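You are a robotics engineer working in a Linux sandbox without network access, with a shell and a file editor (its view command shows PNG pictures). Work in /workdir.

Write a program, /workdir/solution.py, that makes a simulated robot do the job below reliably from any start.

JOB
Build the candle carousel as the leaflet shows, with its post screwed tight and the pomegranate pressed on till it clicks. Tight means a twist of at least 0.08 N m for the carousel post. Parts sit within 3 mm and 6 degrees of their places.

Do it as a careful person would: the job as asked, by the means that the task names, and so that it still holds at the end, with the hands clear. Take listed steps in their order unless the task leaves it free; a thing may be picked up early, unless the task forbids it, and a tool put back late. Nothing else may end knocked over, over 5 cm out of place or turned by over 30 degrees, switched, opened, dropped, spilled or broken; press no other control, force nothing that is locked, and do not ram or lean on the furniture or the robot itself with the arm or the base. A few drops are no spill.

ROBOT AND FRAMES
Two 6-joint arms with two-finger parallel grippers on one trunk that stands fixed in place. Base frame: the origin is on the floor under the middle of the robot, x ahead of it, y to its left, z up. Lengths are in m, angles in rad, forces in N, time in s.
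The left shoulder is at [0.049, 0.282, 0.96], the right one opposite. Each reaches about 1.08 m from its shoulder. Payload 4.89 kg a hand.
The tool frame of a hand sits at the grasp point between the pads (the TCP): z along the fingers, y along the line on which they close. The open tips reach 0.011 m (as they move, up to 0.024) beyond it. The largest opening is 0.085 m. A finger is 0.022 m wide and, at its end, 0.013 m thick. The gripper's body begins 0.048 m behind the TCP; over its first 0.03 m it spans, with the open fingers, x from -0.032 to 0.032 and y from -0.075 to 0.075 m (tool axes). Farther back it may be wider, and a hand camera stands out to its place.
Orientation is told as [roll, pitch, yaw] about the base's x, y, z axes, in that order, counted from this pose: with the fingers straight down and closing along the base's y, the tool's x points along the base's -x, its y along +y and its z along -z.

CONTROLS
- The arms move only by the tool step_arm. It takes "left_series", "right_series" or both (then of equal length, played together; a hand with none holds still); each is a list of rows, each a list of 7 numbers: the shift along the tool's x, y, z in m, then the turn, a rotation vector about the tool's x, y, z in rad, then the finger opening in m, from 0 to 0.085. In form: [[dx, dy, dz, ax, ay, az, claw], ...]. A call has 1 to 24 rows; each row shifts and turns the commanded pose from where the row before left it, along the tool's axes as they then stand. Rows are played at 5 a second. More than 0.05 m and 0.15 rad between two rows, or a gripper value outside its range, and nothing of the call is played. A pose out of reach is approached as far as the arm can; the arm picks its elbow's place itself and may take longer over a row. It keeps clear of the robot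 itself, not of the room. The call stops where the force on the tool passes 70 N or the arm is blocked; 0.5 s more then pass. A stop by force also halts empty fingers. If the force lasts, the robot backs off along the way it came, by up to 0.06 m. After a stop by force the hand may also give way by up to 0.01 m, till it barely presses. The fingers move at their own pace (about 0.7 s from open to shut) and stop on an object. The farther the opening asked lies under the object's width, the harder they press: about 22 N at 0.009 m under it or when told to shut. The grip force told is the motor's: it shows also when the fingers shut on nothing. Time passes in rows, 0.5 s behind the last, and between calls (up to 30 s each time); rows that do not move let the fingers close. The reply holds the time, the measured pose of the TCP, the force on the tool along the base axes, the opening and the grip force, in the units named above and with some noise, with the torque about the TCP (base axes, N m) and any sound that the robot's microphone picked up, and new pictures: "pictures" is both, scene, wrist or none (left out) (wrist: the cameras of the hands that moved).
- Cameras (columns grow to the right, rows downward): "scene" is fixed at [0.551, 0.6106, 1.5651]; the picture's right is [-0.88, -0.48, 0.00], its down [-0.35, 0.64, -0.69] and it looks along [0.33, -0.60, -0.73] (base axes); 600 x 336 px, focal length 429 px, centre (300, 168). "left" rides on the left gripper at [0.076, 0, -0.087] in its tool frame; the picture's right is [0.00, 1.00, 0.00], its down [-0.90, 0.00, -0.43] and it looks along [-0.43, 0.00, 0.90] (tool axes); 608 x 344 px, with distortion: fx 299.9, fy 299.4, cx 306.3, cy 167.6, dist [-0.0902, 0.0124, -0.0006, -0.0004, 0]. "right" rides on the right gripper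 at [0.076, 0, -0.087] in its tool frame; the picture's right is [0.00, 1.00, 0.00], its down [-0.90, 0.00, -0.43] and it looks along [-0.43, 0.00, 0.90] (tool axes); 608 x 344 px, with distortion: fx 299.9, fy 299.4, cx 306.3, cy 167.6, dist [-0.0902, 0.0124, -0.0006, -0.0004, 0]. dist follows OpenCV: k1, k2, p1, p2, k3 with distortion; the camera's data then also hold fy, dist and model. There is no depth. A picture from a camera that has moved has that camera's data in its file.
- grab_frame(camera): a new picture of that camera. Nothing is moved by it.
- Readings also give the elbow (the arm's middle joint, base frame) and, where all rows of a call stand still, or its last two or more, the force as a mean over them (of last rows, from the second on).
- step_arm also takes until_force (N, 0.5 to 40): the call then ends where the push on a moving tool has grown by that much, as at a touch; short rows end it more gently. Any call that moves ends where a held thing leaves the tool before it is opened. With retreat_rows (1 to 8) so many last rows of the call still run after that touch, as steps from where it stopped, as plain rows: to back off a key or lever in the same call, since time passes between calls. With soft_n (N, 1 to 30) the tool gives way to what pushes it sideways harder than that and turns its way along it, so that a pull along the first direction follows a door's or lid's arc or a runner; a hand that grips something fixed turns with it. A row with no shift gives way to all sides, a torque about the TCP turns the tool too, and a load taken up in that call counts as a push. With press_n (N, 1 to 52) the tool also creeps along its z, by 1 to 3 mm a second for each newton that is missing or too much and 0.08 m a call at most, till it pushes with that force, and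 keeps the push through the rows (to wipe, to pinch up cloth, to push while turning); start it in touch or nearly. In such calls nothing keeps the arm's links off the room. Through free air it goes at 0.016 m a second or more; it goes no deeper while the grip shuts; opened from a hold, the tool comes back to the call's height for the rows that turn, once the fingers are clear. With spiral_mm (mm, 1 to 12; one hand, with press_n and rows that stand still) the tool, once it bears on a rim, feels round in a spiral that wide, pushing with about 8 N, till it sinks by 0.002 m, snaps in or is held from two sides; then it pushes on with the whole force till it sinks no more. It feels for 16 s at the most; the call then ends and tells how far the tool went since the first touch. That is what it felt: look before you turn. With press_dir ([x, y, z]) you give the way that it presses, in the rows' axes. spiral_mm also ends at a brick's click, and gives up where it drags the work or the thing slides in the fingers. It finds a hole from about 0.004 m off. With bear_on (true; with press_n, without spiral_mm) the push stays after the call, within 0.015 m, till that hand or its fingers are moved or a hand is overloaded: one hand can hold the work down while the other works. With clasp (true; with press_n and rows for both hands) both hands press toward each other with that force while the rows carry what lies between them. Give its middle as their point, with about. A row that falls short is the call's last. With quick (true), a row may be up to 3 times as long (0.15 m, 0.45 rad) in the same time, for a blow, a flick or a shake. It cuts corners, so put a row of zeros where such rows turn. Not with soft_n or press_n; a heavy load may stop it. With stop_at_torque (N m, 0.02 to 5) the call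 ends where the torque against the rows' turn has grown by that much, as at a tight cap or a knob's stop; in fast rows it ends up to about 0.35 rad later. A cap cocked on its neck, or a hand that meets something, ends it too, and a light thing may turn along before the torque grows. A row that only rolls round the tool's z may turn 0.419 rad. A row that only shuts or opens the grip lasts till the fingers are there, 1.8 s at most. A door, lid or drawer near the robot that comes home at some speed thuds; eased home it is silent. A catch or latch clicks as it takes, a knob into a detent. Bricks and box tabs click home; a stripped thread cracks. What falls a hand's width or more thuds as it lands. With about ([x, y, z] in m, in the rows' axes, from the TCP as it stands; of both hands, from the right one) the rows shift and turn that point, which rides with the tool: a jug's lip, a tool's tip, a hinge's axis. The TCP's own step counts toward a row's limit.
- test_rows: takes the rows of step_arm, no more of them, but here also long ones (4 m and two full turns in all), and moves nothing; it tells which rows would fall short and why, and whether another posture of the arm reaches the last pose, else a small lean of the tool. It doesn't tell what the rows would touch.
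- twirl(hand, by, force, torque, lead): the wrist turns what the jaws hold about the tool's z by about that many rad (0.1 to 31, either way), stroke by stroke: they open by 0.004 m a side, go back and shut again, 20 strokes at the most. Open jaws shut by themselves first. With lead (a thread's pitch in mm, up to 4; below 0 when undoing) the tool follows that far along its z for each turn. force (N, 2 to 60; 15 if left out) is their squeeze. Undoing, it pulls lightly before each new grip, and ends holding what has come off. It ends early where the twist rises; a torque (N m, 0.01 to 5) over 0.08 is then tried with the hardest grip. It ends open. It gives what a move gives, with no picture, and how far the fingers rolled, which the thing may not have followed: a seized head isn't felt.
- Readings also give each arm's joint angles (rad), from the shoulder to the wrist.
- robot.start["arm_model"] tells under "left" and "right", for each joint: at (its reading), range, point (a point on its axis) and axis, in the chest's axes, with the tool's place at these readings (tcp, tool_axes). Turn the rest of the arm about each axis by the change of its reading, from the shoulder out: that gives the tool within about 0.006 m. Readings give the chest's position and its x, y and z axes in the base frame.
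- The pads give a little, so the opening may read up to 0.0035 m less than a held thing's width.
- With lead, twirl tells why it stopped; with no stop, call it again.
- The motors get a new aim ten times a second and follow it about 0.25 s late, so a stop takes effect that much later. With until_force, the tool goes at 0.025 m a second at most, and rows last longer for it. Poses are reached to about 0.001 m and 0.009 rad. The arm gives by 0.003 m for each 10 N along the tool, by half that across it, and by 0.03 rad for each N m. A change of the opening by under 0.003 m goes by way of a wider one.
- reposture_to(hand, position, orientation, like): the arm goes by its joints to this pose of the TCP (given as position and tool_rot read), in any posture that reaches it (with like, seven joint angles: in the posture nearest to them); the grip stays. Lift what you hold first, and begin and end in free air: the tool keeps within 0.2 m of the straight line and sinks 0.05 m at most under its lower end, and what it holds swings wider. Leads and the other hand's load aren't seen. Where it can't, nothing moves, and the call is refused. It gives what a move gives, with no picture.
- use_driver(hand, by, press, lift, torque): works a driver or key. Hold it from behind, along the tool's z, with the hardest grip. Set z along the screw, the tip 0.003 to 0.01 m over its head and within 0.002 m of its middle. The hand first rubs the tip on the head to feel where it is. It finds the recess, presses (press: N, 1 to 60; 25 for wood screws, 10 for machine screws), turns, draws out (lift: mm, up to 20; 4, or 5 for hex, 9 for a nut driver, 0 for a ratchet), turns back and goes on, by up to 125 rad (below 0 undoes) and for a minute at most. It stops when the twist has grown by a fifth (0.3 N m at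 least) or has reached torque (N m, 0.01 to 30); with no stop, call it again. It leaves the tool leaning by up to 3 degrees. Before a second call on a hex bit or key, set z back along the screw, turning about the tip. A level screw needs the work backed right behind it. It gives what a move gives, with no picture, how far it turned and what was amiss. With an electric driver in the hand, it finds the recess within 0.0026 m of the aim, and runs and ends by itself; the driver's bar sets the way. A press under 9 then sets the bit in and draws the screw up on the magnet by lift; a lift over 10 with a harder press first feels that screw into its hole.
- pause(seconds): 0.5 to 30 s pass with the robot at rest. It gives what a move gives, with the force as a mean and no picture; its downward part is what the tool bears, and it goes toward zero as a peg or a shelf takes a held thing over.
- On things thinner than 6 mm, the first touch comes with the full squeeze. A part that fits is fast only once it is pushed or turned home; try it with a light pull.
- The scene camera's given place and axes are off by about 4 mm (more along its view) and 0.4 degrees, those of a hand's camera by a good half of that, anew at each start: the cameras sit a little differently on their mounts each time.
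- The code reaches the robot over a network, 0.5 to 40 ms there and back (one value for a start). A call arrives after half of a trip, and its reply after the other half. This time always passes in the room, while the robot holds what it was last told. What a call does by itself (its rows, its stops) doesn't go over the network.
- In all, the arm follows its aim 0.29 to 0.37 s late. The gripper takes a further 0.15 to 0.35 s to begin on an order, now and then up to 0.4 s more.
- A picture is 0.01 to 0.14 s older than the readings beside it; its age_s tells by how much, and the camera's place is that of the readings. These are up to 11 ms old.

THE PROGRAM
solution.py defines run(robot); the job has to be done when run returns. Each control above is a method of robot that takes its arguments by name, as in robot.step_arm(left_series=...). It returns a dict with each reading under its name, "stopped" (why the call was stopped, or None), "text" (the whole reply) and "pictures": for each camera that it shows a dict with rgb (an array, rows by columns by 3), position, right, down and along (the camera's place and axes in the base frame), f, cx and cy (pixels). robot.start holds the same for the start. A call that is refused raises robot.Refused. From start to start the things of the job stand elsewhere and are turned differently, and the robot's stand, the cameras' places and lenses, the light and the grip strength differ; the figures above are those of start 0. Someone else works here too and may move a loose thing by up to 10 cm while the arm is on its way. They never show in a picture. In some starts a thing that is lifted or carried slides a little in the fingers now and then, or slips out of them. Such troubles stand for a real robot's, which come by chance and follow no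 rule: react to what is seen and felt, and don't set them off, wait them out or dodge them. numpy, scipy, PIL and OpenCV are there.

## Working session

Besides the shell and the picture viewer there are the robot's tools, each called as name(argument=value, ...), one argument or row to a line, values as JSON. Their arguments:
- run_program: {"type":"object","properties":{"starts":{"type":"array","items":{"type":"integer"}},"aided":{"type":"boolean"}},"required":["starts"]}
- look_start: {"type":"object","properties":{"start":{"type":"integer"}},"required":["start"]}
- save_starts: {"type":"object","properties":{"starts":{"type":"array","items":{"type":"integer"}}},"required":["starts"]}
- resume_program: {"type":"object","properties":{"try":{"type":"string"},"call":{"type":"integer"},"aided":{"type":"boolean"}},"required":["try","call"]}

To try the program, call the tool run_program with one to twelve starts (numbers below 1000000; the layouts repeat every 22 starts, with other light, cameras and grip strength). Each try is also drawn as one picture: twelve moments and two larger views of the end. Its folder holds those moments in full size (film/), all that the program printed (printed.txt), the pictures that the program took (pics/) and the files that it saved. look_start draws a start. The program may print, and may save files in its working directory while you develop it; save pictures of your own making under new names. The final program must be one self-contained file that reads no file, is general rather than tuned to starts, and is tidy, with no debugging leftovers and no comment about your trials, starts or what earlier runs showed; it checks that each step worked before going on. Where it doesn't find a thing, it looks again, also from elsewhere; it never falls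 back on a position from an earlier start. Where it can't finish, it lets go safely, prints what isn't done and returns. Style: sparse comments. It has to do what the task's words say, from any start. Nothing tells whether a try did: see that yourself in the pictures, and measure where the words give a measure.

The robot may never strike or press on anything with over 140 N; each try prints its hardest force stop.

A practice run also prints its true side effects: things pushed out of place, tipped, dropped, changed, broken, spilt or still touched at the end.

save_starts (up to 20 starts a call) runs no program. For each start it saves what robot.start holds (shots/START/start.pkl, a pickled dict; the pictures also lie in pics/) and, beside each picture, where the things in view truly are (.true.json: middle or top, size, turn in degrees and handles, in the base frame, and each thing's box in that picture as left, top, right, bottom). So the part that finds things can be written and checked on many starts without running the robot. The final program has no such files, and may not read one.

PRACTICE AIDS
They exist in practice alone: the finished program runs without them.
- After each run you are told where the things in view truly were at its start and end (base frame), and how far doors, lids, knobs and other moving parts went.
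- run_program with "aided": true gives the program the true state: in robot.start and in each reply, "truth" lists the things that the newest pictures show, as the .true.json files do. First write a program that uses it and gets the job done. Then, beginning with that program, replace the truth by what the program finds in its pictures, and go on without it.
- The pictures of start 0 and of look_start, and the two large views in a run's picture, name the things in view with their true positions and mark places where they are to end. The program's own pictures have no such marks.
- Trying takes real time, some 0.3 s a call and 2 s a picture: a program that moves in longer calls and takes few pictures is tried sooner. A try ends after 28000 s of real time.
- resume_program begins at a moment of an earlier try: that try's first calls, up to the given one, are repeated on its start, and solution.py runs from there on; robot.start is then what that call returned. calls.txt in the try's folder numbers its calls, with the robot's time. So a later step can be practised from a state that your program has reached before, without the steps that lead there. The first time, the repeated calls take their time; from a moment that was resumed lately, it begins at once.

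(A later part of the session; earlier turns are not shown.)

```bash
cd /workdir; cat src/f_find.py
```

```text
# ---------------------------------------------------------------- finding things

DESK_GUESS = 0.739
MAT_SIZE = np.array([0.155, 0.35])
MAT_HEIGHT = 0.009
BACK_WALL, SIDE_WALL = 0.4, -0.6
FIXTURE_CLOUD = RACKS.cloud(4 * MM)
HOLDER = pose(0.11 * X)
LEVEL = spread((0.004, 0.004, 1e-5), (1e-5, 1e-5, 0.1))
RNG = np.random.default_rng(1)


def grid(centre, half, step):
    x, y = (c + np.arange(-h, h, step) for c, h in zip(centre, half))
    return np.stack(np.broadcast_arrays(x[:, None], y, centre[2]), -1)


def peaks(score, count, apart):
    top = score >= cv2.dilate(score, np.ones((apart, apart), np.uint8))
    where = np.argwhere(top)
    return where[np.argsort(-score[top])[:count]]


def blobs(view, height, colour, least, most):
    """Rays to the middles of the patches of one colour and size, the largest first."""
    mask = ((view.maps[colour] > 0.5) & view.clear).astype(np.uint8)
    _, _, stats, middles = cv2.connectedComponentsWithStats(mask)
    scale = np.linalg.norm(view.onto(middles, height) - view.eye, axis=1) / view.focal[0] / MM
    area = stats[:, 4] * scale ** 2 * (view.rays(middles) @ view.T[:3, 2]) ** 3
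    return [(min(area[k] / most, 0.5) / scale[k], view.rays(middles[k]))
            for k in range(1, len(area)) if least < area[k] < most and stats[k, 4] > 10]


def discs(view, radius, places, step):
    """Rays to the most nearly round outlines of one radius in a level plane."""
    pixels = view.project(places)
    seen = cv2.erode(view.shows(pixels).astype(np.uint8), np.ones((5, 5), np.uint8))
    flat = np.log(view.sample(pixels) + 10)
    slope = np.gradient(flat, axis=0) + 1j * np.gradient(flat, axis=1)
    edge = (slope ** 2).sum(-1)
    edge = edge / (np.abs(edge) + 0.003) * seen
    span = np.arange(-int(radius / step) - 3, int(radius / step) + 4)
    offset = span[:, None] + 1j * span
    ring = np.exp(-0.5 * (np.abs(offset) - radius / step) ** 2)
    ring = ring / ring.sum() * np.exp(2j * np.angle(offset))
    score = cv2.filter2D(edge.real, -1, ring.real) + cv2.filter2D(edge.imag, -1, ring.imag)
    return [(score[i, j], unit(places[i, j] - view.eye)) for i, j in peaks(score, 8, 9) if score[i, j] > 0.25]


def colour_score(kind, T, views, greed=0.0):
    """How well the pictures show a part's colours at each of a stack of poses; `greed` rewards covering more."""
    points, vivid, dark = apply(T, kind.points), np.isin(kind.colours, (RED, GREEN)), kind.colours == DARK
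    worth = 2 * (vivid / max(vivid.sum(), 1) + dark / max(dark.sum(), 1)) / len(views)
    total, weight, gain = 0, 2, 0
    for view in views:
        pixels = view.project(points)
        facing = kind.facing[((apply(inv(T), view.eye) - kind.shape.centre) @ SIGHTS.T).argmax(1)] * view.shows(pixels)
        suits, counts = view.suits(kind.colours, pixels), np.minimum(2 * facing, 1) * ~dark
        total, weight = total + dot(counts, suits), weight + counts.sum(1)
        gain = gain + (facing * (suits - 0.5 + 0.3 * dark)) @ worth
    return total / weight + greed * gain


def climb(kind, T, views, doubt):
    """Betters the best of a stack of poses by random steps of about the size of `doubt`."""
    start, score = apply(T, kind.shape.centre), colour_score(kind, T, views, 1)
    for keep, size in zip((40, 30, 20, 15, 10, 8, 6, 5, 4, 3), np.geomspace(1, 0.2, 10)):
        best = np.resize(np.argsort(-score)[:keep], 300)
        T, start = T[best], start[best]
        noise = RNG.normal(0, size, (300, 6)) @ np.linalg.cholesky(doubt).T
        noise[:min(keep, len(score))] = 0
        centre = apply(T, kind.shape.centre)
        T = pose(centre + noise[:, :3], rot(noise[:, 3:])) @ pose(-centre) @ T
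        strayed = np.linalg.norm(centre + noise[:, :3] - start, axis=1)
        score = colour_score(kind, T, views, 1) - 0.03 * (strayed / 0.01) ** 2
    return T[score.argmax()]


class World:
    def __init__(self):
        self.board = None
        self.things = []
        self.last_seen = None

    @property
    def unknown_height(self):
        """How high something may stand that isn't accounted for."""
        return 0.0 if self.all(FOOTS) and self.all(POSTS) else 0.21 if self.built() else 0.17

    def all(self, kind):
        return [thing for thing in self.things if thing.kind is kind]

    def built(self):
        return [thing for thing in self.things if thing.base]

    def base(self, kind):
        return self.all(kind.joint.base)[0]

    def free_seats(self, kind):
        taken = [thing.seat for thing in self.all(kind) if thing.base]
        return [k for k in range(kind.count) if k not in taken]

    def forget(self, thing):
        self.things.remove(thing)
        self.last_seen = np.r_[thing.centre[:2], self.board[2, 3]]

    def cover(self, *without):
        return [(BOARD, self.board)] + [(t.shape, t.T) for t in self.things if t not in without]

    def floor(self, points):
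        on_mat = (np.abs(apply(inv(self.board), points)[..., :2]) < MAT_SIZE + 2 * MM).all(-1)
        height = self.board[2, 3] - MAT_HEIGHT * ~on_mat
        for foot in self.all(FOOTS):
            height = np.where(np.linalg.norm(points[..., :2] - foot.T[:2, 3], axis=-1) < 0.077, foot.T[2, 3], height)
        return height

    def on_desk(self, points):
        x, y, _ = np.moveaxis(apply(inv(self.board), points), -1, 0)
        return (x > -0.21) & (x < 0.41) & (y > -0.62) & (y < 0.45)

    def find_board(self, views):
        step = 0.006
        places = grid((0.8, 0, DESK_GUESS), (0.6, 0.8), step)
        total, count = 0, 1e-3
        for view in views:
            pixels = view.project(places)
            total = total + view.shows(pixels) * (view.suits(MAT, pixels) - view.suits(WOOD, pixels))
            count = count + view.shows(pixels)
        plan, best = total / count, (0, None)
        for yaw in np.radians(np.arange(-88, 90, 2)):
            local = grid((0, 0, 0.002), (0.42, 0.42), step) @ rot(yaw * Z)
            outside = (np.abs(local[..., :2]) - MAT_SIZE).max(-1)
            mask = np.where(outside < 0, 0.3 + 0.7 * (outside > -0.03), -1.0 * (outside < 0.03))
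            racks = (np.abs(np.abs(local[..., 1]) - 0.182) < 0.011) & (np.abs(local[..., 0] + 0.04) < 0.08)
            mask[racks] = -2
            score = cv2.filter2D(plan, -1, mask / np.abs(mask).sum(), borderType=cv2.BORDER_CONSTANT)
            if score.max() > best[0]:
                best = score.max(), pose(places.reshape(-1, 3)[score.argmax()], rot(yaw * Z))
        if best[0] < 0.2:
            return False
        T, share, _ = fit(BOARD, best[1], views, (), spread(0.02, (1e-4, 1e-4, 0.05)), (12, 8, 5, 3, 2))
        if share > 0.3:
            self.board = T
        return share > 0.3

    def find_leaflet(self, views):
        face = np.array([(0.45 * h, y, h) for h in (0.008, 0.03, 0.06) for y in np.linspace(-0.2, 0.2, 21)])
        beside = np.array([(-0.01, y, 0) for y in np.linspace(-0.22, 0.22, 21)]
                          + [(x, s * y, 0) for x in (0, 0.01, 0.02) for y in (0.22, 0.23, 0.24) for s in (1, -1)])
        T = self.board @ pose(grid((0.2, 0, -MAT_HEIGHT), (0.06, 0.25), 0.005).reshape(-1, 3))
        score = 0
        for view in views:
            for points, sign in ((face, -1), (beside, 1)):
                pixels = view.project(apply(T, points))
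                score = score + (sign * view.shows(pixels) * (view.suits(WOOD, pixels) - 0.5)).sum(1)
        T, share, _ = fit(LEAFLET, T[score.argmax()], views, (), spread((0.01, 0.01, 1e-4), (1e-4, 1e-4, 0.04)))
        self.things = [t for t in self.things if t.kind is not LEAFLETS] + [Thing(LEAFLETS, T)]
        return share > 0.2

    def explained(self, view, ray, by_patch):
        """Whether a ray meets a known thing that may look like a part."""
        fan = unit(ray + 0.012 * np.array([X, -X, Y, -Y, 0 * X]))
        return view.covered(fan, np.full(5, np.inf), self.cover(*self.all(FOOTS) * by_patch)[1:]).sum() > 1

    def spot(self, view, ray):
        return view.eye + ray * (self.board[2, 3] + 0.012 - view.eye[2]) / min(ray[2], -1e-3)

    def oddities(self, view):
        """Places on the desk where a picture shows red or green that nothing known accounts for."""
        rays = [ray for colour in (RED, GREEN) for _, ray in blobs(view, self.board[2, 3], colour, 20, 3000)]
        return [self.spot(view, ray) for ray in rays if self.on_desk(self.spot(view, ray)) and not self.explained(view, ray, True)]

    def guess(self, kind, view, ray, by_patch, views, odd):
        """The pose, usual or `odd`, in which a part on this ray would show its colours best."""
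        count, level = 1600 if odd else 400, kind is FOOTS
        R = rot(RNG.uniform(0, 7, (count, 1)) * Z) @ rot(RNG.normal(0, 0.06 * (not level), (count, 3)))
        R = R @ RNG.choice(kind.lies if odd else kind.rests, count)
        if odd and not level:
            R[::2] = Rotation.random(count // 2, RNG).as_matrix()
        if by_patch:
            mark = R @ kind.points[kind.colours == kind.patch[0]].mean(0)
        else:
            mark = R @ kind.shape.centre + R[:, :, 2] * R[:, 2:, 2] * kind.disc[1] / 2
        ground = self.floor(self.spot(view, ray))
        lowest = (R[:, 2] @ kind.shape.corners[::3].T).min(1)
        height = ground + mark[:, 2] - lowest + RNG.choice((0, 0, 0, 0.005, 0.012), count) * (not level)
        T = pose(view.eye + ray * ((height - view.eye[2]) / ray[2])[:, None] - mark, R)
        return climb(kind, T, views, LEVEL if level else spread(0.003, 0.15) * (1 if by_patch else 0.2))

    def rested(self, kind, T):
        """The nearest pose in which a round part lies still on the mat or the desk."""
        rests = kind.lies[:, :, 2] @ rot(-np.arctan2(T[1, 2], T[0, 2]) * Z)
        R = align(T[:3, 2], rests[(rests @ T[:3, 2]).argmax()]) @ T[:3, :3]
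        centre = apply(T, kind.shape.centre)
        centre[2] = self.floor(centre) - ((kind.shape.corners - kind.shape.centre) @ R[2]).min()
        return pose(centre - R @ kind.shape.centre, R)

    def test(self, kind, T, views, without=()):
        """Fits a part near a pose; its merit tells how well the pictures bear it out."""
        def attempt(T, doubt, reaches, favour=1.0):
            T, share, count = fit(kind.shape, T, views, self.cover(*without), doubt, reaches)
            return favour * share * count * colour_score(kind, T[None], views, 1)[0], T, share, count

        first, doubt = T, LEVEL if kind is FOOTS else spread(0.005, 0.15)
        tried = [attempt(T, doubt, (6, 5, 4, 3, 2, 2))]
        for twins in kind.twins:
            T = tried[0][1] @ twins
            tried.append(attempt(T[colour_score(kind, T, views, 1).argmax()], doubt, (3, 2, 2)))
        if kind not in (FOOTS, VANES):
            for start in (first, max(tried, key=itemgetter(0))[1]):
                tried.append(attempt(self.rested(kind, start), LEVEL, (6, 4, 3, 2), 1.4))
        _, T, share, count = max(tried, key=itemgetter(0))
        lowest = apply(T, kind.shape.corners)[:, 2].min() - self.board[2, 3] + MAT_HEIGHT
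        buried = np.mean(RACKS.distance(apply(inv(self.board) @ T, kind.cloud)) < 0)
        merit = share * colour_score(kind, T[None], views)[0] / kind.par * ramp(count, 8, 20)
        return Thing(kind, T, merit * (-0.006 < lowest < 0.2 and buried < 0.27))

    def missing(self, kind):
        return kind.count - len(self.all(kind))

    def lacking(self):
        return [kind for kind in (FOOTS, *STEPS) if self.missing(kind)]

    def admit(self, thing):
        if thing.merit > 0.55 and self.missing(thing.kind):
            if all(np.linalg.norm(thing.centre - t.centre) > 0.012 for t in self.things):
                self.things.append(thing)

    def places(self, kind):
        """The holder and the free seats in which a part may stand."""
        bases = [base for base in self.things if kind.joint and base.kind is kind.joint.base and (base.base or base.kind is FOOTS)]
        seats = [base.T @ kind.joint.seats[k] for base in bases for k in self.free_seats(kind)]
        return [self.board @ HOLDER, *(raised(T, THREAD) for T in seats)] if kind is POSTS else seats

    def search(self, kinds, views, blanks=False):
        """Adds the missing parts that the pictures show; with `blanks`, also those that hide their colour."""
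        seeds, level = [], self.board[2, 3] + 0.012
        for kind in filter(self.missing, kinds):
            for T in self.places(kind):
                if colour_score(kind, T[None], views)[0] > 0.35:
                    self.admit(self.test(kind, T, views))
        for view, kind in itertools.product(views, filter(self.missing, kinds)):
            if kind.patch:
                seeds += [(*seed, view, kind, True) for seed in blobs(view, level, *kind.patch)]
            if kind.disc and (blanks or not kind.patch):
                places = grid(view.onto(view.size * (0.5, 0.4), level + 0.003), (0.3, 0.42), kind.disc[0] / 14)
                seeds += [(*seed, view, kind, False) for seed in discs(view, kind.disc[0], places, kind.disc[0] / 14)]
        failed = []
        for _, ray, view, kind, by_patch in sorted(seeds, key=lambda seed: (not seed[4], -seed[0])):
            spot = self.spot(view, ray)
            if not self.missing(kind) or not self.on_desk(spot) or (kind is not FOOTS and self.explained(view, ray, by_patch)):
                continue
            if sum(k is kind and np.linalg.norm(spot - s) < 0.015 for k, s in failed) > 2:
                continue
            seeing = [v for v in views if v.inside(v.project(spot), -20)]
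            seeing = sorted(seeing, key=lambda v: np.linalg.norm(v.eye - spot) * (v is not view))[:4]
            rivals = [k for k in (TEALIGHTS, FINIALS) if by_patch and kind.patch[0] == RED] or [kind]
            best = Thing(kind, None)
            for odd in (False, True):
                for rival in rivals if best.merit < 0.85 else ():
                    T = self.guess(rival, view, ray, by_patch, seeing, odd)
                    if colour_score(rival, T[None], seeing)[0] > 0.45:
                        thing = self.test(rival, T, seeing)
                        best = thing if thing.merit > best.merit + 0.1 * odd else best
            self.admit(best)
            failed.append((kind, spot))

    def search_all(self, views, blanks=False):
        for kinds in ([FOOTS], [POSTS], [VANES], [TEALIGHTS, FINIALS], [HUBS]):
            self.search(kinds, views, blanks)

    def move(self, thing, T):
        """Notes a new pose; what sits on the thing goes along."""
        change, thing.T = T @ inv(thing.T), T
        for other in self.things:
            if other.base is thing:
                self.move(other, change @ other.T)

    def exposed(self, thing, view):
        """The share of a thing that a picture ought to show."""
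        points = apply(thing.T, thing.kind.points)
        rays, distance = unit(points - view.eye), np.linalg.norm(points - view.eye, axis=1)
        return np.mean(view.shows(view.project(points)) & ~view.covered(rays, distance, self.cover(thing)[1:]))

    def refit(self, thing, views):
        """Brings a loose thing's pose up to date, or forgets the thing if it isn't there."""
        found = self.test(thing.kind, thing.T, views, [thing])
        if found.merit > 0.45:
            thing.T = found.T
        else:
            self.forget(thing)
        return found.merit > 0.45

    def update(self, view, wanted):
        """Checks the wanted thing and its neighbours against a picture; tells whether all are as they were."""
        same = True
        for thing in [t for t in self.things if t.kind in STEPS and t.base is None and t.held is None]:
            before = thing.T
            if thing is wanted or (np.linalg.norm(thing.centre - view.eye) < 0.3 and self.exposed(thing, view) > 0.8
                                   and colour_score(thing.kind, thing.T[None], [view])[0] < 0.6):
                same &= self.refit(thing, [view]) and offset(thing.kind, before, thing.T) < 0.004
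        self.search_all([view])
        return same

    def wound(self, hub, view):
        """The seated hub's pose, turned to where a picture shows its slots and its vanes."""
        T = hub.seated() @ np.roll(SPINS, 15, 0)[:30]
        T = T[colour_score(HUBS, T, [view], 1).argmax()] @ SPINS[::30]
        score = np.r_[0.25, np.zeros(5)]
        for vane in (thing for thing in self.all(VANES) if thing.base):
            score += colour_score(VANES, T @ VANES.joint.seats[vane.seat] @ DROOP, [view])
        return T[score.argmax()]

    def track(self, base, view):
        """Brings the pose of the foot, the post or the hub up to date; tells whether the picture showed it."""
        if base.kind is HUBS:
            start, doubt = self.wound(base, view), spread((0.003, 0.003, 1e-4), (0.002, 0.002, 0.08))
        else:
            start, doubt = base.seated() if base.base else base.T, LEVEL
        T, share, _ = fit(base.shape, start, [view], self.cover(base), doubt, (7, 5, 3, 2, 2))
        if share > 0.7 * base.kind.par:
            self.move(base, T)
        return share > 0.7 * base.kind.par

    def sits(self, thing, view):
        """Whether a picture shows a part in its seat."""
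        for hub in (other for other in (thing, thing.base) if other.kind is HUBS):
            self.track(hub, view)
        seat, centre = thing.seated(), thing.shape.centre
        T, share, _ = fit(thing.shape, seat, [view], self.cover(thing), spread(0.002, 0.06))
        near = np.linalg.norm(apply(T, centre) - apply(seat, centre)) < thing.kind.joint.slack
        return share > 0.6 * thing.kind.par and near and between(T[:3, 2], seat[:3, 2]) < 0.14
```

```bash
cd /workdir; cat src/g_arm.py src/h_plan.py
```

```text
# ---------------------------------------------------------------- arms

UPPER_ARM, FOREARM, OFFSET, WRIST, TOOL = 0.425, 0.392, 0.134, 0.1, 0.242
LINK_RADIUS = 0.058
HOVER = 0.055
DOWN = np.diag([-1.0, 1.0, -1.0])


def heading(angle):
    return np.stack([np.cos(angle), np.sin(angle), 0 * angle], -1)


class Trouble(Exception):
    """A step didn't go as planned; the text says what was seen or felt."""


class Arm:
    def __init__(self, robot, hand, readings):
        self.robot, self.hand, self.readings = robot, hand, readings
        self.side = 1 if hand == "left" else -1
        chest = pose(readings["chest position"], np.array(readings["chest axes"]).T)
        self.base = apply(chest, readings["arm_model"][hand]["point"][0])
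        self.rest = pose(self.base + (0.38, -self.side * OFFSET, 0.12), DOWN)
        self.aim = self.T
        self.claw = OPEN
        self.camera = CAMERA
        self.held = self.grips = None
        self.busy = True
        self.heard = ""

    @property
    def T(self):
        R = Rotation.from_euler("xyz", self.readings[self.hand + "_tool_rot"]).as_matrix()
        return pose(self.readings[self.hand + "_position"], R @ DOWN)

    @property
    def width(self):
        return self.readings[self.hand + "_gripper_width"]

    @property
    def load(self):
        return self.held and (self.held.shape, self.held.held)

    def joints(self, T):
        """Joint angles for tool poses, and their room to the limits (below 0: out of reach, from 1: ample)."""
        x, z = T[..., :3, 0], T[..., :3, 2]
        wrist = T[..., :3, 3] - TOOL * z - self.base
        swing = np.arctan2(wrist[..., 1], wrist[..., 0]) + self.side * np.arcsin(
            OFFSET / np.maximum(np.hypot(wrist[..., 0], wrist[..., 1]), OFFSET))
        u, v = heading(swing), heading(swing + np.pi / 2)
        a = unit(np.cross(z, v))
        ahead, up = dot(wrist - WRIST * a, u), (wrist - WRIST * a)[..., 2]
        reach = np.hypot(ahead, up)
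        elbow = np.arccos(np.clip((reach ** 2 - UPPER_ARM ** 2 - FOREARM ** 2) / (2 * UPPER_ARM * FOREARM), -1, 1))
        shoulder = np.arctan2(ahead, up) - np.arctan2(FOREARM * np.sin(elbow), UPPER_ARM + FOREARM * np.cos(elbow))
        pitch, lean = np.arctan2(-a[..., 2], dot(a, u)), np.arcsin(np.clip(dot(z, v), -1, 1))
        roll = np.arctan2(dot(x, np.cross(z, a)), -dot(x, a))
        room = np.min([(0.808 - reach) / 0.03, (reach - 0.22) / 0.05, (3.0 - np.abs(roll)) / 0.25,
                       (1.2 - np.abs(lean)) / 0.3, (1.5 - np.abs(pitch)) / 0.3], axis=0)
        return np.stack([swing, shoulder, elbow, pitch, lean, roll], -1), room

    def skeleton(self, q):
        """Tool poses for joint angles, with the centres of balls that fill forearm and wrist."""
        swing, shoulder, elbow, pitch, lean, roll = np.moveaxis(q[..., None], -2, 0)
        u, v = heading(swing[..., 0]), heading(swing[..., 0] + np.pi / 2)
        bend = self.base + UPPER_ARM * (np.sin(shoulder) * u + np.cos(shoulder) * Z)
        end = bend + FOREARM * (np.sin(shoulder + elbow) * u + np.cos(shoulder + elbow) * Z)
        a = np.cos(pitch) * u - np.sin(pitch) * Z
        z = np.cos(lean) * np.cross(v, a) + np.sin(lean) * v
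        x = np.sin(roll) * np.cross(z, a) - np.cos(roll) * a
        inner = end - self.side * OFFSET * v
        wrist = inner + WRIST * a
        balls = [*np.linspace(bend, end, 7), (end + inner) / 2, inner, (inner + wrist) / 2, wrist]
        return pose(wrist + TOOL * z, np.stack([x, np.cross(z, x), z], -1)), np.stack(balls, -2)

    def call(self, control, **arguments):
        self.busy = True
        try:
            reply = control(**arguments)
        except self.robot.Refused as refusal:
            raise Trouble(f"the robot refused: {refusal}") from refusal
        self.readings.update(reply)
        if self.held:
            self.held.T = self.T @ self.held.held
        self.heard += "".join(line for line in reply["text"].splitlines() if line.startswith("heard"))
        return reply

    def play(self, poses, picture=False, **options):
        """Plays one row for each pose; tells why it was stopped, or None."""
        steps = inv(np.array([self.aim, *poses[:-1]])) @ np.array(poses)
        rows = [[*map(float, step[:3, 3]), *map(float, rotvec(step[:3, :3])), float(self.claw)] for step in steps]
        for first in range(0, len(rows), 24):
            if picture and first + 24 >= len(rows):
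                options["pictures"] = "wrist"
            reply = self.call(self.robot.step_arm, **{self.hand + "_series": rows[first:first + 24]}, **options)
            if reply["stopped"]:
                self.aim = self.on_path([self.aim, *poses])
                return reply["stopped"]
        self.aim = poses[-1]
        return None

    def on_path(self, path):
        """After a stop the commanded pose lies on the path, as far along as the tool got."""
        fine = np.vstack([blend(a, b, np.linspace(0, 1, 40)) for a, b in zip(path, path[1:])])
        nearest = fine[np.linalg.norm(fine[:, :3, 3] - self.T[:3, 3], axis=1).argmin()]
        return nearest if np.less(gap(nearest, self.T), (0.003, 0.02)).all() else self.T

    def line(self, T, step=0.02, start=None):
        start = self.aim if start is None else start
        distance, angle = gap(start, T)
        count = int(max(distance / step, angle / 0.1)) + 1
        return list(blend(start, T, np.arange(1, count + 1) / count))

    def go(self, poses, picture=False):
        stopped = self.play(poses, picture)
        distance, angle = gap(self.T, self.aim)
        if stopped or distance > 0.008 or angle > 0.05:
            self.aim = self.aim if stopped else self.T
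            raise Trouble(f"the {self.hand} hand didn't get there: {stopped or 'it fell short'}")

    def settle(self, T, within, axis=Z, tip=0 * Z):
        """Eases down `axis` onto a pose till the point `tip` of the tool is on its line; tells whether it touched."""
        start = pose(0.003 * axis) @ T
        for _ in range(4):
            if self.touches(self.line(start, 0.005) + self.line(T, 0.0012, start), 3):
                return True
            if np.linalg.norm(np.cross(apply(self.T, tip) - apply(T, tip), axis)) < within:
                break
            self.aim = blend(self.aim, self.T, [0.5])[0]
        return False

    def touches(self, poses, force):
        """Moves till the push has grown by `force`; tells whether it did."""
        stopped = self.play(poses, until_force=force)
        if stopped and "as much as was asked" not in stopped:
            raise Trouble(stopped)
        return bool(stopped)

    def feel(self, shift, force, step=0.004):
        return self.touches(self.line(pose(shift) @ self.aim, step), force)

    def set_claw(self, width):
        self.claw = float(np.clip(width, 0, OPEN))
        self.play([self.aim] * 2)

    def empty(self):
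        return self.width < self.grips.width - min(0.0045, self.grips.width / 2)

    def view(self):
        """The picture that came with the last move."""
        cover = [(gripper(round(self.width / MM)), self.T)]
        return View(self.readings["pictures"][self.hand], self.T @ self.camera, cover)

    def look(self, poses=()):
        last = poses[-1] if len(poses) else self.aim
        self.go([*poses, last, last], picture=True)
        return self.view()

    def withdraw(self):
        return self.look(self.line(backed(self.aim, HOVER), 0.012))

    def let_go(self, margin):
        """Opens the fingers by a margin and draws them back; gives the picture from there."""
        thing, self.held = self.held, None
        thing.held = None
        self.set_claw(self.grips.width + margin)
        return self.withdraw()

    def calibrate(self, views):
        """Finds the camera's true seat from where its pictures show the open fingers."""
        bare = [copy.copy(view) for view in views]
        for view in bare:
            view.T, view.cover = CAMERA, []
        T, share, _ = fit(gripper(85.2, 5.1), np.eye(4), bare, (), spread(0.003, 0.003), (14, 10, 6, 3, 2, 2))
        if share > 0.6:
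            camera = inv(T) @ CAMERA @ PAD_BIAS
            for view in views:
                view.T = view.T @ inv(self.camera) @ camera
            self.camera = camera


# ---------------------------------------------------------------- planning

STEEPEST = 1.13
DROP_MARGIN = 0.024


class Space:
    """The room round one arm as it is now, with some things left out."""

    def __init__(self, world, arm, other, other_pose, without=()):
        self.world, self.arm = world, arm
        clouds = [apply(t.T, t.kind.cloud) for t in world.things if t not in without and t.held is None]
        self.points = np.vstack([apply(world.board, FIXTURE_CLOUD), *clouds])
        self.tree = cKDTree(self.points)
        T, balls = other.skeleton(other.joints(other_pose)[0])
        self.other = np.vstack([balls, apply(T, np.outer((0, -0.08, -0.16), Z))])

    def room_gap(self, points):
        local = apply(inv(self.world.board), points)
        walls = np.minimum(BACK_WALL - local[..., 0], local[..., 1] - SIDE_WALL)
        return np.minimum(points[..., 2] - self.world.floor(points) - self.world.unknown_height, walls).min(-1)

    def clearance(self, T, claw, load=None, cap=0.02):
        """Free distance round hand, arm and load at each pose; below 0 where it touches or can't reach."""
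        q, room = self.arm.joints(T)
        least = np.full(len(T), -1.0)
        T, q = T[room > 0], q[room > 0]
        if len(T):
            hand, balls = gripper(round(claw / MM)), self.arm.skeleton(q)[1]
            gaps = [hand.clearance(T, self.points, cap), self.room_gap(apply(T, hand.corners)),
                    self.tree.query(balls, distance_upper_bound=0.1)[0].min(1) - LINK_RADIUS - 0.005,
                    self.room_gap(balls) - LINK_RADIUS]
            own = np.concatenate([balls, apply(T, np.outer((0, -0.08, -0.16), Z))], 1)
            gaps.append(np.linalg.norm(own[:, :, None] - self.other, axis=-1).min((1, 2)) - 0.19)
            if load:
                shape, inside = load
                gaps += [shape.clearance(T @ inside, self.points, cap), self.room_gap(apply(T @ inside, shape.corners))]
            least[room > 0] = np.min(gaps, axis=0)
        return least

    def leg(self, a, b, fine=1):
        """Poses along the straight way between two sets of joint angles."""
        T = self.arm.skeleton(np.linspace(a, b, 9))[0]
        steps = np.array([gap(A, B) for A, B in zip(T, T[1:])]) / (0.046, 0.14)
        return self.arm.skeleton(np.linspace(a, b, fine * (int(8 * steps.max()) + 1) + 1))[0][1:]

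    def route(self, goal, claw, load, margin):
        """Rows of poses from the arm's aim to the goal that keep a margin from everything, or None."""
        ends = np.array([self.arm.aim, goal])
        slack = self.clearance(ends, claw, load)
        inward = unit((self.arm.base - ends[:, :3, 3]) * (1, 1, 0))
        ways = []
        for T, direction in zip(ends, inward):
            shifts = [up * Z + back * direction for up in (0.04, 0.09, 0.15, 0.22, 0.29) for back in (0, 0.07, 0.16)
                      if T[2, 3] + up < 1.14]
            vias = pose([-0.06 * T[:3, 2], *shifts]) @ T
            vias = vias[self.clearance(vias, claw, load) > margin]
            ways.append([[], *[[q] for q in self.arm.joints(vias)[0]]])
        first, last = self.arm.joints(ends)[0]
        middles = [[]] + [[np.r_[(first[0] + last[0]) / 2, shoulder, elbow, 0, 0, (first[5] + last[5]) / 2]]
                          for shoulder, elbow in ((0.25, 1.55), (-0.2, 1.9))]
        chains = [np.array([first, *a, *m, *b, last]) for a in ways[0] for b in ways[1] for m in middles]
        pace = np.array([16, 16, 12, 7, 7, 7])
        known = {}

        def free(a, b):
            key = a.tobytes() + b.tobytes()
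            if key not in known:
                T = self.leg(a, b, 3)
                away = np.linalg.norm(T[:, None, :3, 3] - ends[:, :3, 3], axis=-1)
                need = np.minimum((np.minimum(slack, 0.8 * slack) - 0.001 + 0.25 * away).min(1), margin)
                known[key] = all((self.clearance(T[k::3], claw, load) > need[k::3]).all() for k in (2, 0, 1))
            return known[key]

        def effort(chain):
            over_floor = load and not self.world.on_desk(self.arm.skeleton(chain)[0][:, :3, 3]).all()
            return (np.linalg.norm(np.diff(chain, axis=0) * pace, axis=1) + 1).sum() + 20 * bool(over_floor)

        for chain in sorted(chains, key=effort):
            if all(free(a, b) for a, b in zip(chain, chain[1:])):
                legs = [self.leg(a, b) for a, b in zip(chain, chain[1:])]
                return [T for leg in legs for T in (*leg, leg[-1])][:-1]
        return None

    def viewpoints(self, point, distance, used):
        """Tool poses from which the hand's camera has a clear and new sight of a point, handiest first."""
        R = np.array([rot(yaw * Z) @ DOWN @ rot(pitch * Y) for yaw in circle(12) for pitch in (0.3, 0, -0.3, -0.6)])
        sight = R @ CAMERA[:3, :3] @ unit((0, -0.2, 1))
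        T = pose(point - distance * sight - R @ CAMERA[:3, 3], R)
        q, room = self.arm.joints(T)
        cover = self.world.cover(self.arm.held)[1:]
        cost = np.abs(q - self.arm.joints(self.arm.aim)[0]).max(1) + 3 * (1 + sight[:, 2]) - np.minimum(room, 1)
        for k in np.argsort(cost):
            eye = point - distance * sight[k]
            if any(np.linalg.norm(eye - view.eye) < 0.3 * distance for view in used):
                continue
            if self.clearance(T[k:k + 1], self.arm.claw, self.arm.load)[0] > 0.019 and not any(
                    shape.cast(apply(inv(P), eye), sight[k:k + 1] @ P[:3, :3])[0] < distance - 0.04 for shape, P in cover):
                yield T[k]

    def rate(self, tools, paths, claw, load=None):
        """For each stack of equally good tool poses, the least cost of working at one, and that pose."""
        T = tools.reshape(-1, 4, 4)
        paths = [T, *paths(T)]
        room = np.min([self.arm.joints(P)[1] for P in paths], axis=0)
        least = np.where(room > 0.1, 0.015, 0)
        for P in paths:
            alive = least > 0.0015
            least[alive] = np.minimum(least[alive], self.clearance(P[alive], claw, load, 0.015))
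        cost = 2 * (1 - np.minimum(room, 1)) ** 2 + 0.5 * (1 + T[:, 2, 2]) + 0.05 * np.abs(self.arm.joints(T)[0][:, 5])
        cost = np.where(least > 0.0015, cost + 0.012 / np.maximum(least, 1e-4) - 0.8, np.inf).reshape(tools.shape[:-2])
        return cost.min(-1), np.take_along_axis(tools, cost.argmin(-1)[..., None, None, None], -3)[..., 0, :, :]

    def rate_picks(self, thing, grips):
        """Costs and tool poses of taking a part with each grip."""
        def paths(tools):
            lifted = pose(way_out(thing)) @ tools
            return backed(tools, 0.015), backed(tools, 0.035), backed(tools, HOVER), lifted, backed(lifted, 0.03)

        cost, tools = self.rate(spun(thing.kind, thing.T[None]) @ grips.before[:, None], paths, grips.opening)
        askew = np.abs(grips.before - grips.after).max((1, 2)) > 1e-6
        return np.where(askew & (thing.T[2, 1] > -0.2), np.inf, cost + grips.cost), tools

    def rate_seats(self, kind, holds):
        """Costs and tool poses, by hold and free seat, of putting a part in; a hold is the tool in the part's frame."""
        def paths(tools):
            return raised(tools, depth), raised(tools, depth + 0.03), backed(tools, 0.02), backed(tools, HOVER)

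        seats, depth = self.world.base(kind).T @ kind.joint.seats[self.world.free_seats(kind)], kind.joint.depth
        first, index = np.unique(holds.round(9), axis=0, return_index=True, return_inverse=True)[1:]
        cost, tools = self.rate(spun(kind, seats) @ holds[first, None, None], paths, kind.grips.width + 0.006)
        return cost[index.ravel()], tools[index.ravel()]

    def resting_place(self):
        """A tool pose just over a free spot of the mat, with the load as nearly in a handy rest as can be; or None."""
        thing, claw = self.arm.held, self.arm.grips.width + DROP_MARGIN
        spots = apply(self.world.board, grid((0, 0, 0), (0.09, 0.29), 0.029).reshape(-1, 3))
        free = np.minimum(self.tree.query(spots + 0.01 * Z)[0], 0.09)
        spots = spots[np.argsort(0.1 * np.linalg.norm(spots - self.arm.base, axis=1) - free)[:12]]
        body = np.vstack([apply(thing.held, thing.shape.corners), gripper(round(claw / MM)).corners])
        R = min(thing.kind.rests @ thing.held[:3, :3].T, key=lambda R: R[2, 2])
        for lean in np.linspace(STEEPEST, 0.4, 5):
            leaning = rot(unit(np.cross(Z, R[:, 2])) * max(between(R[:, 2], -Z) - lean, 0)) @ R
            shift = -leaning @ apply(thing.held, thing.shape.centre)
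            shift[2] = 0.008 - (body @ leaning[2]).min()
            tools = pose(spots[:, None], rot(circle(24)[:, None] * Z)) @ pose(shift, leaning)
            cost, tools = self.rate(tools, lambda T: (raised(T, 0.04), backed(T, HOVER)), claw, self.arm.load)
            if cost.min() < np.inf:
                return tools[(cost + 0.05 * np.arange(len(cost))).argmin()]
        return None


def way_out(thing):
    """The shift that frees a part from where it lies."""
    lift = 0.032 if thing.kind is POSTS else thing.kind.joint.depth + 0.003
    return lift * thing.T[:3, 2] if thing.T[2, 2] > 0.98 else 0.008 * Z
```

```bash
cd /workdir; cat src/i_job.py
```

```text
# ---------------------------------------------------------------- the job

SURVEY = ((-0.07, 0.3), (0.15, 0.31), (0.15, 0.1), (-0.07, 0.1))
HOPS = ((0, 0), (0, 1), (0, -1), (1, 0), (-1, 0), (0, 2), (0, -2), (1, 1), (-1, -1), (1, -1), (-1, 1), (2, 0), (-2, 0))
TIGHT = 0.12
TRIES = 5
PATIENCE = 30
MOST_STEPS = 200


class NoWay(Trouble):
    """No free way leads there; nothing has moved."""


class Job:
    def __init__(self, robot):
        readings = dict(robot.start)
        self.arms = [Arm(robot, hand, readings) for hand in HANDS]
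        self.world = World()

    # ---- getting about

    def other(self, arm):
        return self.arms[arm is self.arms[0]]

    def space(self, arm, *without, now=False):
        other = self.other(arm)
        return Space(self.world, arm, other, other.T if now else other.rest, without)

    def way(self, arm, goals):
        space = self.space(arm, now=True)
        for margin, goal in itertools.product((0.018, 0.008, 0.003), goals):
            rows = space.route(goal, arm.claw, arm.load, margin)
            if rows:
                return rows
        raise NoWay(f"no free way for the {arm.hand} hand")

    def park(self, arm):
        if arm.busy:
            arm.go(self.way(arm, [arm.rest]))
            arm.busy = False

    def travel(self, arm, goals):
        """Goes to the first goal that can be reached and gives the picture from there."""
        self.park(self.other(arm))
        return arm.look(self.way(arm, goals))

    def inspect(self, point, distance, used=(), arms=()):
        """A picture of a point from a place not used yet, or None."""
        arms = arms or [arm for arm in self.arms if arm.held] or self.arms
        for arm in sorted(arms, key=lambda arm: np.linalg.norm(arm.base - point) - 0.1 * arm.busy):
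            sights = list(itertools.islice(self.space(arm).viewpoints(point, distance, used), 5))
            if sights:
                with contextlib.suppress(NoWay):
                    return self.travel(arm, sights)
        return None

    # ---- finding the parts

    def survey(self):
        world, views = self.world, [arm.view() for arm in self.arms]
        for arm, view in zip(self.arms, views):
            arm.calibrate([view])
        while not world.find_board(views):
            if len(views) > 4:
                raise Trouble("the mat wasn't found")
            views += [arm.look(arm.line(raised(arm.aim, 0.04) @ turn(0.15 * Y))) for arm in self.arms]
        world.find_leaflet(views)
        close = []
        for arm, first in zip(self.arms[::-1], views[1::-1]):
            own = [self.inspect(apply(world.board, (x, y * arm.side, 0)), 0.36, arms=[arm]) for x, y in SURVEY]
            own = [view for view in own if view]
            arm.calibrate([first, *own])
            close += own
        world.find_board(close or views)
        world.find_leaflet(views + close)
        world.search_all(views + close)
        self.look_around([spot for view in close for spot in world.oddities(view)])

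    def look_around(self, hints):
        """Looks for the missing parts: at the hints and at odd patches, each from two sides, then all over the desk."""
        world, views, aims = self.world, [], []
        spots = apply(world.board, grid((0.1, -0.08, 0), (0.2, 0.45), 0.17).reshape(-1, 3))
        spots += RNG.normal(0, (0.02, 0.02, 0), spots.shape)
        spots = sorted(spots, key=lambda spot: min((np.linalg.norm(spot - hint) for hint in hints), default=0))
        while spots and world.lacking() and len(aims) < 40:
            hints = [hint for hint in hints if sum(np.linalg.norm(hint - aim) < 0.04 for aim in aims) < 2]
            aims.append(hints[0] if hints else spots.pop(0))
            view = self.inspect(aims[-1], max(0.24 if hints else 0.32, 0.19 + world.unknown_height), views)
            if view:
                views.append(view)
                world.search_all(views[-2:], blanks=len(views) > 1)
                hints = world.oddities(view) + hints
        world.last_seen = None

    def find_foot(self):
        """Looks for the foot anew; what is built on it has gone along with it."""
        world, foot = self.world, self.world.all(FOOTS)[0]
        view = self.inspect(foot.centre, 0.4)
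        if view and world.track(foot, view):
            return
        world.forget(foot)
        try:
            self.look_around([world.last_seen])
        finally:
            for found in world.all(FOOTS):
                world.things.remove(found)
                world.move(foot, min(found.T @ SPINS[::45], key=lambda T: gap(T, foot.T)[1]))
            world.things.append(foot)

    # ---- taking a part

    def options(self, thing, direct):
        """Ways to take a part, for its seat or else to lay it down better, as (cost, arm, grips, number, tool pose)."""
        kind, found = thing.kind, []
        for arm, grips in itertools.product(self.arms, [kind.grips] if direct else [kind.grips, *kind.spares]):
            cost, tools = self.space(arm, thing).rate_picks(thing, grips)
            which = np.flatnonzero(cost < np.inf)
            if not direct:
                lean = np.arccos(np.clip(-kind.rests[:, 2] @ grips.after[:, :3, 2].T, -1, 1)).min(0)
                cost += 5 * np.maximum(lean - STEEPEST, 0)
            elif len(which):
                cost[which] += self.space(arm, thing, self.world.base(kind)).rate_seats(kind, grips.after[which])[0].min(1)
            found += [(cost[k] + thing.tried[arm.hand, grips, k] - 0.2 * arm.busy, arm, grips, k, tools[k])
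                      for k in which if cost[k] < np.inf]
        return sorted(found, key=itemgetter(0))

    def fetch(self, kind):
        """Takes a loose part, by choice the nearest to the foot; one that can't go straight to a seat is shifted."""
        foot = self.world.all(FOOTS)[0]
        loose = sorted((t for t in self.world.all(kind) if not t.base), key=lambda t: np.linalg.norm(t.centre - foot.centre))
        plans = sorted(itertools.product(loose, (True, False)), key=lambda plan: plan[0].tries if plan[1] else 2.5)
        for thing, direct in plans:
            for _, arm, grips, k, tool in self.options(thing, direct)[:8]:
                try:
                    if self.take(arm, thing, grips, k, tool):
                        thing.tries = 0 if direct else TRIES
                    return
                except NoWay:
                    thing.tried[arm.hand, grips, k] += 3
        raise Trouble(f"no grip suits a {kind.name}")

    def take(self, arm, thing, grips, k, tool):
        """Takes a part, unless the picture from above it shows that the plan needs making anew."""
        arm.claw, arm.grips, name = grips.opening, grips, thing.kind.name
        if not self.world.update(self.travel(arm, [backed(tool, HOVER)]), thing):
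            return False
        thing.tried[arm.hand, grips, k] += 1
        thing.tries += 1
        tool = min(spun(thing.kind, thing.T[None], 360)[0] @ grips.before[k], key=lambda T: gap(T, tool)[1])
        touched = arm.touches(arm.line(backed(tool, 0.03), 0.005), 4) or arm.settle(tool, 0.0008, -tool[:3, 2])
        if touched and gap(arm.T, tool)[0] > 0.002:
            arm.withdraw()
            raise Trouble(f"the fingers met something on their way to a {name}")
        arm.set_claw(grips.width - 0.01)
        width = arm.width
        if arm.empty() or width > grips.width + 0.005:
            arm.set_claw(grips.opening)
            arm.withdraw()
            raise Trouble(f"the fingers closed to {width / MM:.1f} mm on a {name}")
        error = inv(arm.T) @ tool
        error = pose(error[:3, 3] * (1, 0, 1), rot(rotvec(error[:3, :3]) * Y))
        arm.held, thing.held = thing, error @ inv(grips.after[k]) @ grips.before[k] @ inv(tool) @ thing.T
        if arm.feel(way_out(thing), 12):
            arm.let_go(0.006)
            raise Trouble(f"a {name} is stuck")
        arm.go(arm.line(backed(arm.aim, 0.03)))
        return True

    def lay_down(self, arm):
        thing, tool = arm.held, self.space(arm).resting_place()
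        if tool is None:
            raise Trouble(f"there is no room to lay the {thing.kind.name} down")
        self.travel(arm, [raised(tool, 0.04)])
        arm.feel(-0.047 * Z, 2, 0.003)
        thing.tries, thing.tried = 0, collections.Counter()
        self.world.refit(thing, [arm.let_go(DROP_MARGIN)])

    # ---- putting it in its place

    def sight_load(self, arm, view):
        """Measures how the part sits in the fingers, which let it slide and swing in their plane only."""
        thing, axes = arm.held, arm.T[:3, :3]
        kind, sway = thing.kind, 0.03 if thing.kind is FINIALS else 0.002
        loose = spread((0.004, 0.0004, 0.003), (sway, 0.15, sway), axes)

        def attempt(T, doubt, favour=1.0):
            T, share, count = fit(thing.shape, T, [view], (), doubt, (10, 6, 4, 2.5, 2, 2))
            return favour * share * count, T, share

        tried = [attempt(thing.T, loose)]
        if kind is not VANES:
            tried.append(attempt(thing.T, spread((0.002, 0.0004, 1e-5), 1e-5, axes), 1.5))
        if max(tried, key=itemgetter(0))[2] < 0.8 * kind.par:
            tried.append(attempt(climb(kind, thing.T[None], [view], loose), loose, 0.9))
        _, T, share = max(tried, key=itemgetter(0))
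        if share < 0.5 * kind.par:
            raise Trouble(f"the {kind.name} isn't seen where the fingers should hold it")
        thing.T, thing.held = T, inv(arm.T) @ T
        view.block((thing.shape, T))

    def deliver(self, arm):
        thing, world = arm.held, self.world
        kind, joint, base = thing.kind, thing.kind.joint, world.base(thing.kind)
        thing.tries += 1
        cost, tools = self.space(arm, base).rate_seats(kind, inv(thing.held)[None])
        if cost.min() == np.inf:
            thing.tries = TRIES
            raise Trouble(f"the {kind.name} can't be put in as it is held")
        seat, tool = world.free_seats(kind)[cost.argmin()], tools[0, cost.argmin()]

        def home():
            poses = spun(kind, base.T[None] @ joint.seats[seat], 360)[0] @ inv(thing.held)
            return min(poses, key=lambda T: gap(T, tool)[1])

        aside = raised(tool, joint.depth + 0.03) @ pose(np.outer((0.05, -0.05, 0), Y) * (-1) ** thing.tries)
        view = self.travel(arm, aside[self.space(arm).clearance(aside, arm.claw, arm.load) > (0.012, 0.012, 0)])
        self.sight_load(arm, view)
        if not world.track(base, view):
            if thing.tries > 1:
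                self.find_foot()
            raise Trouble(f"the {base.kind.name} isn't seen where it was")
        if np.greater(gap(home(), tool), (0.006, 0.1)).any():
            return
        self.sight_load(arm, arm.look(arm.line(raised(home(), joint.depth + 0.03))))
        if not self.insert(arm, home(), base.T @ joint.seats[seat]):
            thing.tries += 1
            arm.go(arm.line(raised(arm.aim, 0.03)))
            raise Trouble(f"the {kind.name} didn't go in")
        thing.base, thing.seat, thing.fast, thing.tries = base, seat, kind is not POSTS, 0
        self.verify(thing, arm.let_go(0.006))

    def insert(self, arm, home, seat):
        """Lowers the held part into its seat; where it lands on the rim, it is lifted and tried a little aside."""
        thing, kind, joint = arm.held, arm.held.kind, arm.held.kind.joint
        tip = apply(thing.held, PEG * (kind is VANES))
        hops, felt, arm.heard = list(HOPS), False, ""

        def height():
            return apply(arm.T, tip)[2] - apply(home, tip)[2]

        while hops:
            above = pose(seat[:3, :2] @ (hops.pop(0) * joint.play)) @ raised(home, joint.depth + 0.002)
            if not arm.settle(above, 0.00035, Z, tip):
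                arm.feel(-0.0055 * Z, 2, 0.001)
            if height() < joint.depth - 0.0012 or kind is FINIALS:
                arm.feel(-(height() + 0.002 + 0.0003 * joint.push) * Z, joint.push, 0.0015)
            if "snap" in arm.heard if kind is FINIALS else height() < 0.0018 + THREAD * (kind is POSTS):
                return True
            if height() > joint.depth + 0.0012 and not felt:
                # The rim tells the one thing that the camera can't: how far away the part is.
                ray = apply(arm.T, tip) - apply(arm.T, arm.camera[:3, 3])
                shift = ray / ray[2] * (joint.depth - height())
                thing.held, home = inv(arm.T) @ pose(shift) @ arm.T @ thing.held, pose(-shift) @ home
                hops, felt = list(HOPS), True
            arm.go(arm.line(raised(arm.aim, joint.depth + 0.004 - height()), 0.004))
        return False

    def verify(self, thing, view):
        """Checks that a part sits in its seat, from other places too if in doubt; if not, it counts as loose."""
        world, views = self.world, [view]
        world.move(thing, thing.seated())
        while not world.sits(thing, views[-1]):
            view = self.inspect(thing.centre, 0.2, views) if len(views) < 3 else None
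            if not view:
                if max(world.exposed(thing, view) for view in views) > 0.4:
                    self.unseat(thing, views[-1])
                    raise Trouble(f"a {thing.kind.name} doesn't sit in its place")
                return
            views.append(view)

    def unseat(self, thing, view):
        for rider in [other for other in self.world.things if other.base is thing]:
            self.unseat(rider, view)
        thing.base = thing.seat = None
        self.world.refit(thing, [view])

    def screw(self, post):
        world, foot = self.world, post.base
        arm = min(self.arms, key=lambda arm: (not arm.busy, np.linalg.norm(arm.base - foot.centre)))
        tools = pose(foot.T[:3, 3] + (0.124 + THREAD) * Z, rot(circle(24)[:, None] * Z) @ DOWN)
        tool = tools[np.abs(arm.joints(tools)[0][:, 5]).argmin()]
        arm.claw = POSTS.grips.opening
        view = self.travel(arm, [backed(tool, HOVER)])
        if not world.track(foot, view) or np.linalg.norm(foot.T[:2, 3] - tool[:2, 3]) > 0.006:
            self.find_foot()
            raise Trouble("the foot isn't seen where it was")
        post.tries += 1
        if post.tries > 3:
            post.tries = 0
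            return self.unseat(post, view)
        tool[:2, 3] = foot.T[:2, 3]
        if arm.touches(arm.line(backed(tool, 0.03), 0.005), 4) or arm.settle(tool, 0.0004):
            arm.withdraw()
            raise Trouble("the fingers met something on their way to the post")
        for _ in range(5):
            stopped = arm.call(arm.robot.twirl, hand=arm.hand, by=12.0, force=15.0, torque=TIGHT, lead=1.0)["stopped"]
            if stopped:
                break
        arm.aim = arm.T
        arm.set_claw(POSTS.grips.opening)
        view = arm.withdraw()
        if "torque asked for" not in (stopped or ""):
            raise Trouble(f"the post isn't tight: {stopped or 'it turns freely'}")
        world.track(foot, view)
        post.fast = True
        self.verify(post, view)

    # ---- the whole

    def undone(self):
        return [kind for kind in STEPS if sum(bool(t.base) and t.fast for t in self.world.all(kind)) < kind.count]

    def review(self):
        """Checks all that is built against pictures from two sides."""
        views, foot = [], self.world.all(FOOTS)[0]
        for point in (foot.centre + 0.14 * Z, foot.centre):
            view = self.inspect(point, 0.3, views)
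            if view:
                views.append(view)
                for thing in self.world.built():
                    if self.world.exposed(thing, view) > 0.6:
                        self.verify(thing, view)

    def carry(self, arm):
        thing = arm.held
        if arm.empty():
            arm.held = None
            self.world.forget(thing)
            raise Trouble(f"a {thing.kind.name} slipped out of the fingers")
        if thing.tries < TRIES and arm.width < arm.grips.width + 0.002:
            self.deliver(arm)
        else:
            self.lay_down(arm)

    def step(self):
        """Does the next thing that is due; tells whether the job is done."""
        world, holding, undone = self.world, [arm for arm in self.arms if arm.held], self.undone()
        if holding:
            self.carry(holding[0])
        elif world.last_seen is not None:
            self.look_around([world.last_seen])
        elif not undone:
            self.review()
            return True
        elif world.missing(FOOTS) or world.missing(undone[0]) == len(world.free_seats(undone[0])) > 0:
            self.look_around([])
            if world.lacking():
                raise Trouble(f"no {world.lacking()[0].name} was found")
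        elif world.free_seats(undone[0]):
            self.fetch(undone[0])
        else:
            self.screw(world.all(POSTS)[0])
        return False

    def build(self):
        self.survey()
        troubles = collections.Counter()
        for _ in range(MOST_STEPS):
            try:
                if self.step():
                    return
            except Trouble as trouble:
                print(trouble)
                troubles[str(trouble)] += 1
                if sum(troubles.values()) > PATIENCE or troubles[str(trouble)] > PATIENCE / 3:
                    return

    def finish(self):
        """Lays down what the hands still hold and takes them out of the way."""
        for arm in sorted(self.arms, key=lambda arm: not arm.held):
            with contextlib.suppress(Trouble):
                if arm.held:
                    self.lay_down(arm)
            with contextlib.suppress(Trouble):
                if arm.held:
                    arm.feel(-0.4 * Z, 2)
                    arm.let_go(DROP_MARGIN)
            with contextlib.suppress(Trouble):
                if self.world.board is not None:
                    self.park(arm)


def run(robot):
    job = Job(robot)
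    try:
        job.build()
    except Trouble as trouble:
        print(trouble)
    job.finish()
    undone = ", ".join(kind.name for kind in job.undone())
    print(f"Not done: {undone}." if undone else "The carousel is built.")
```

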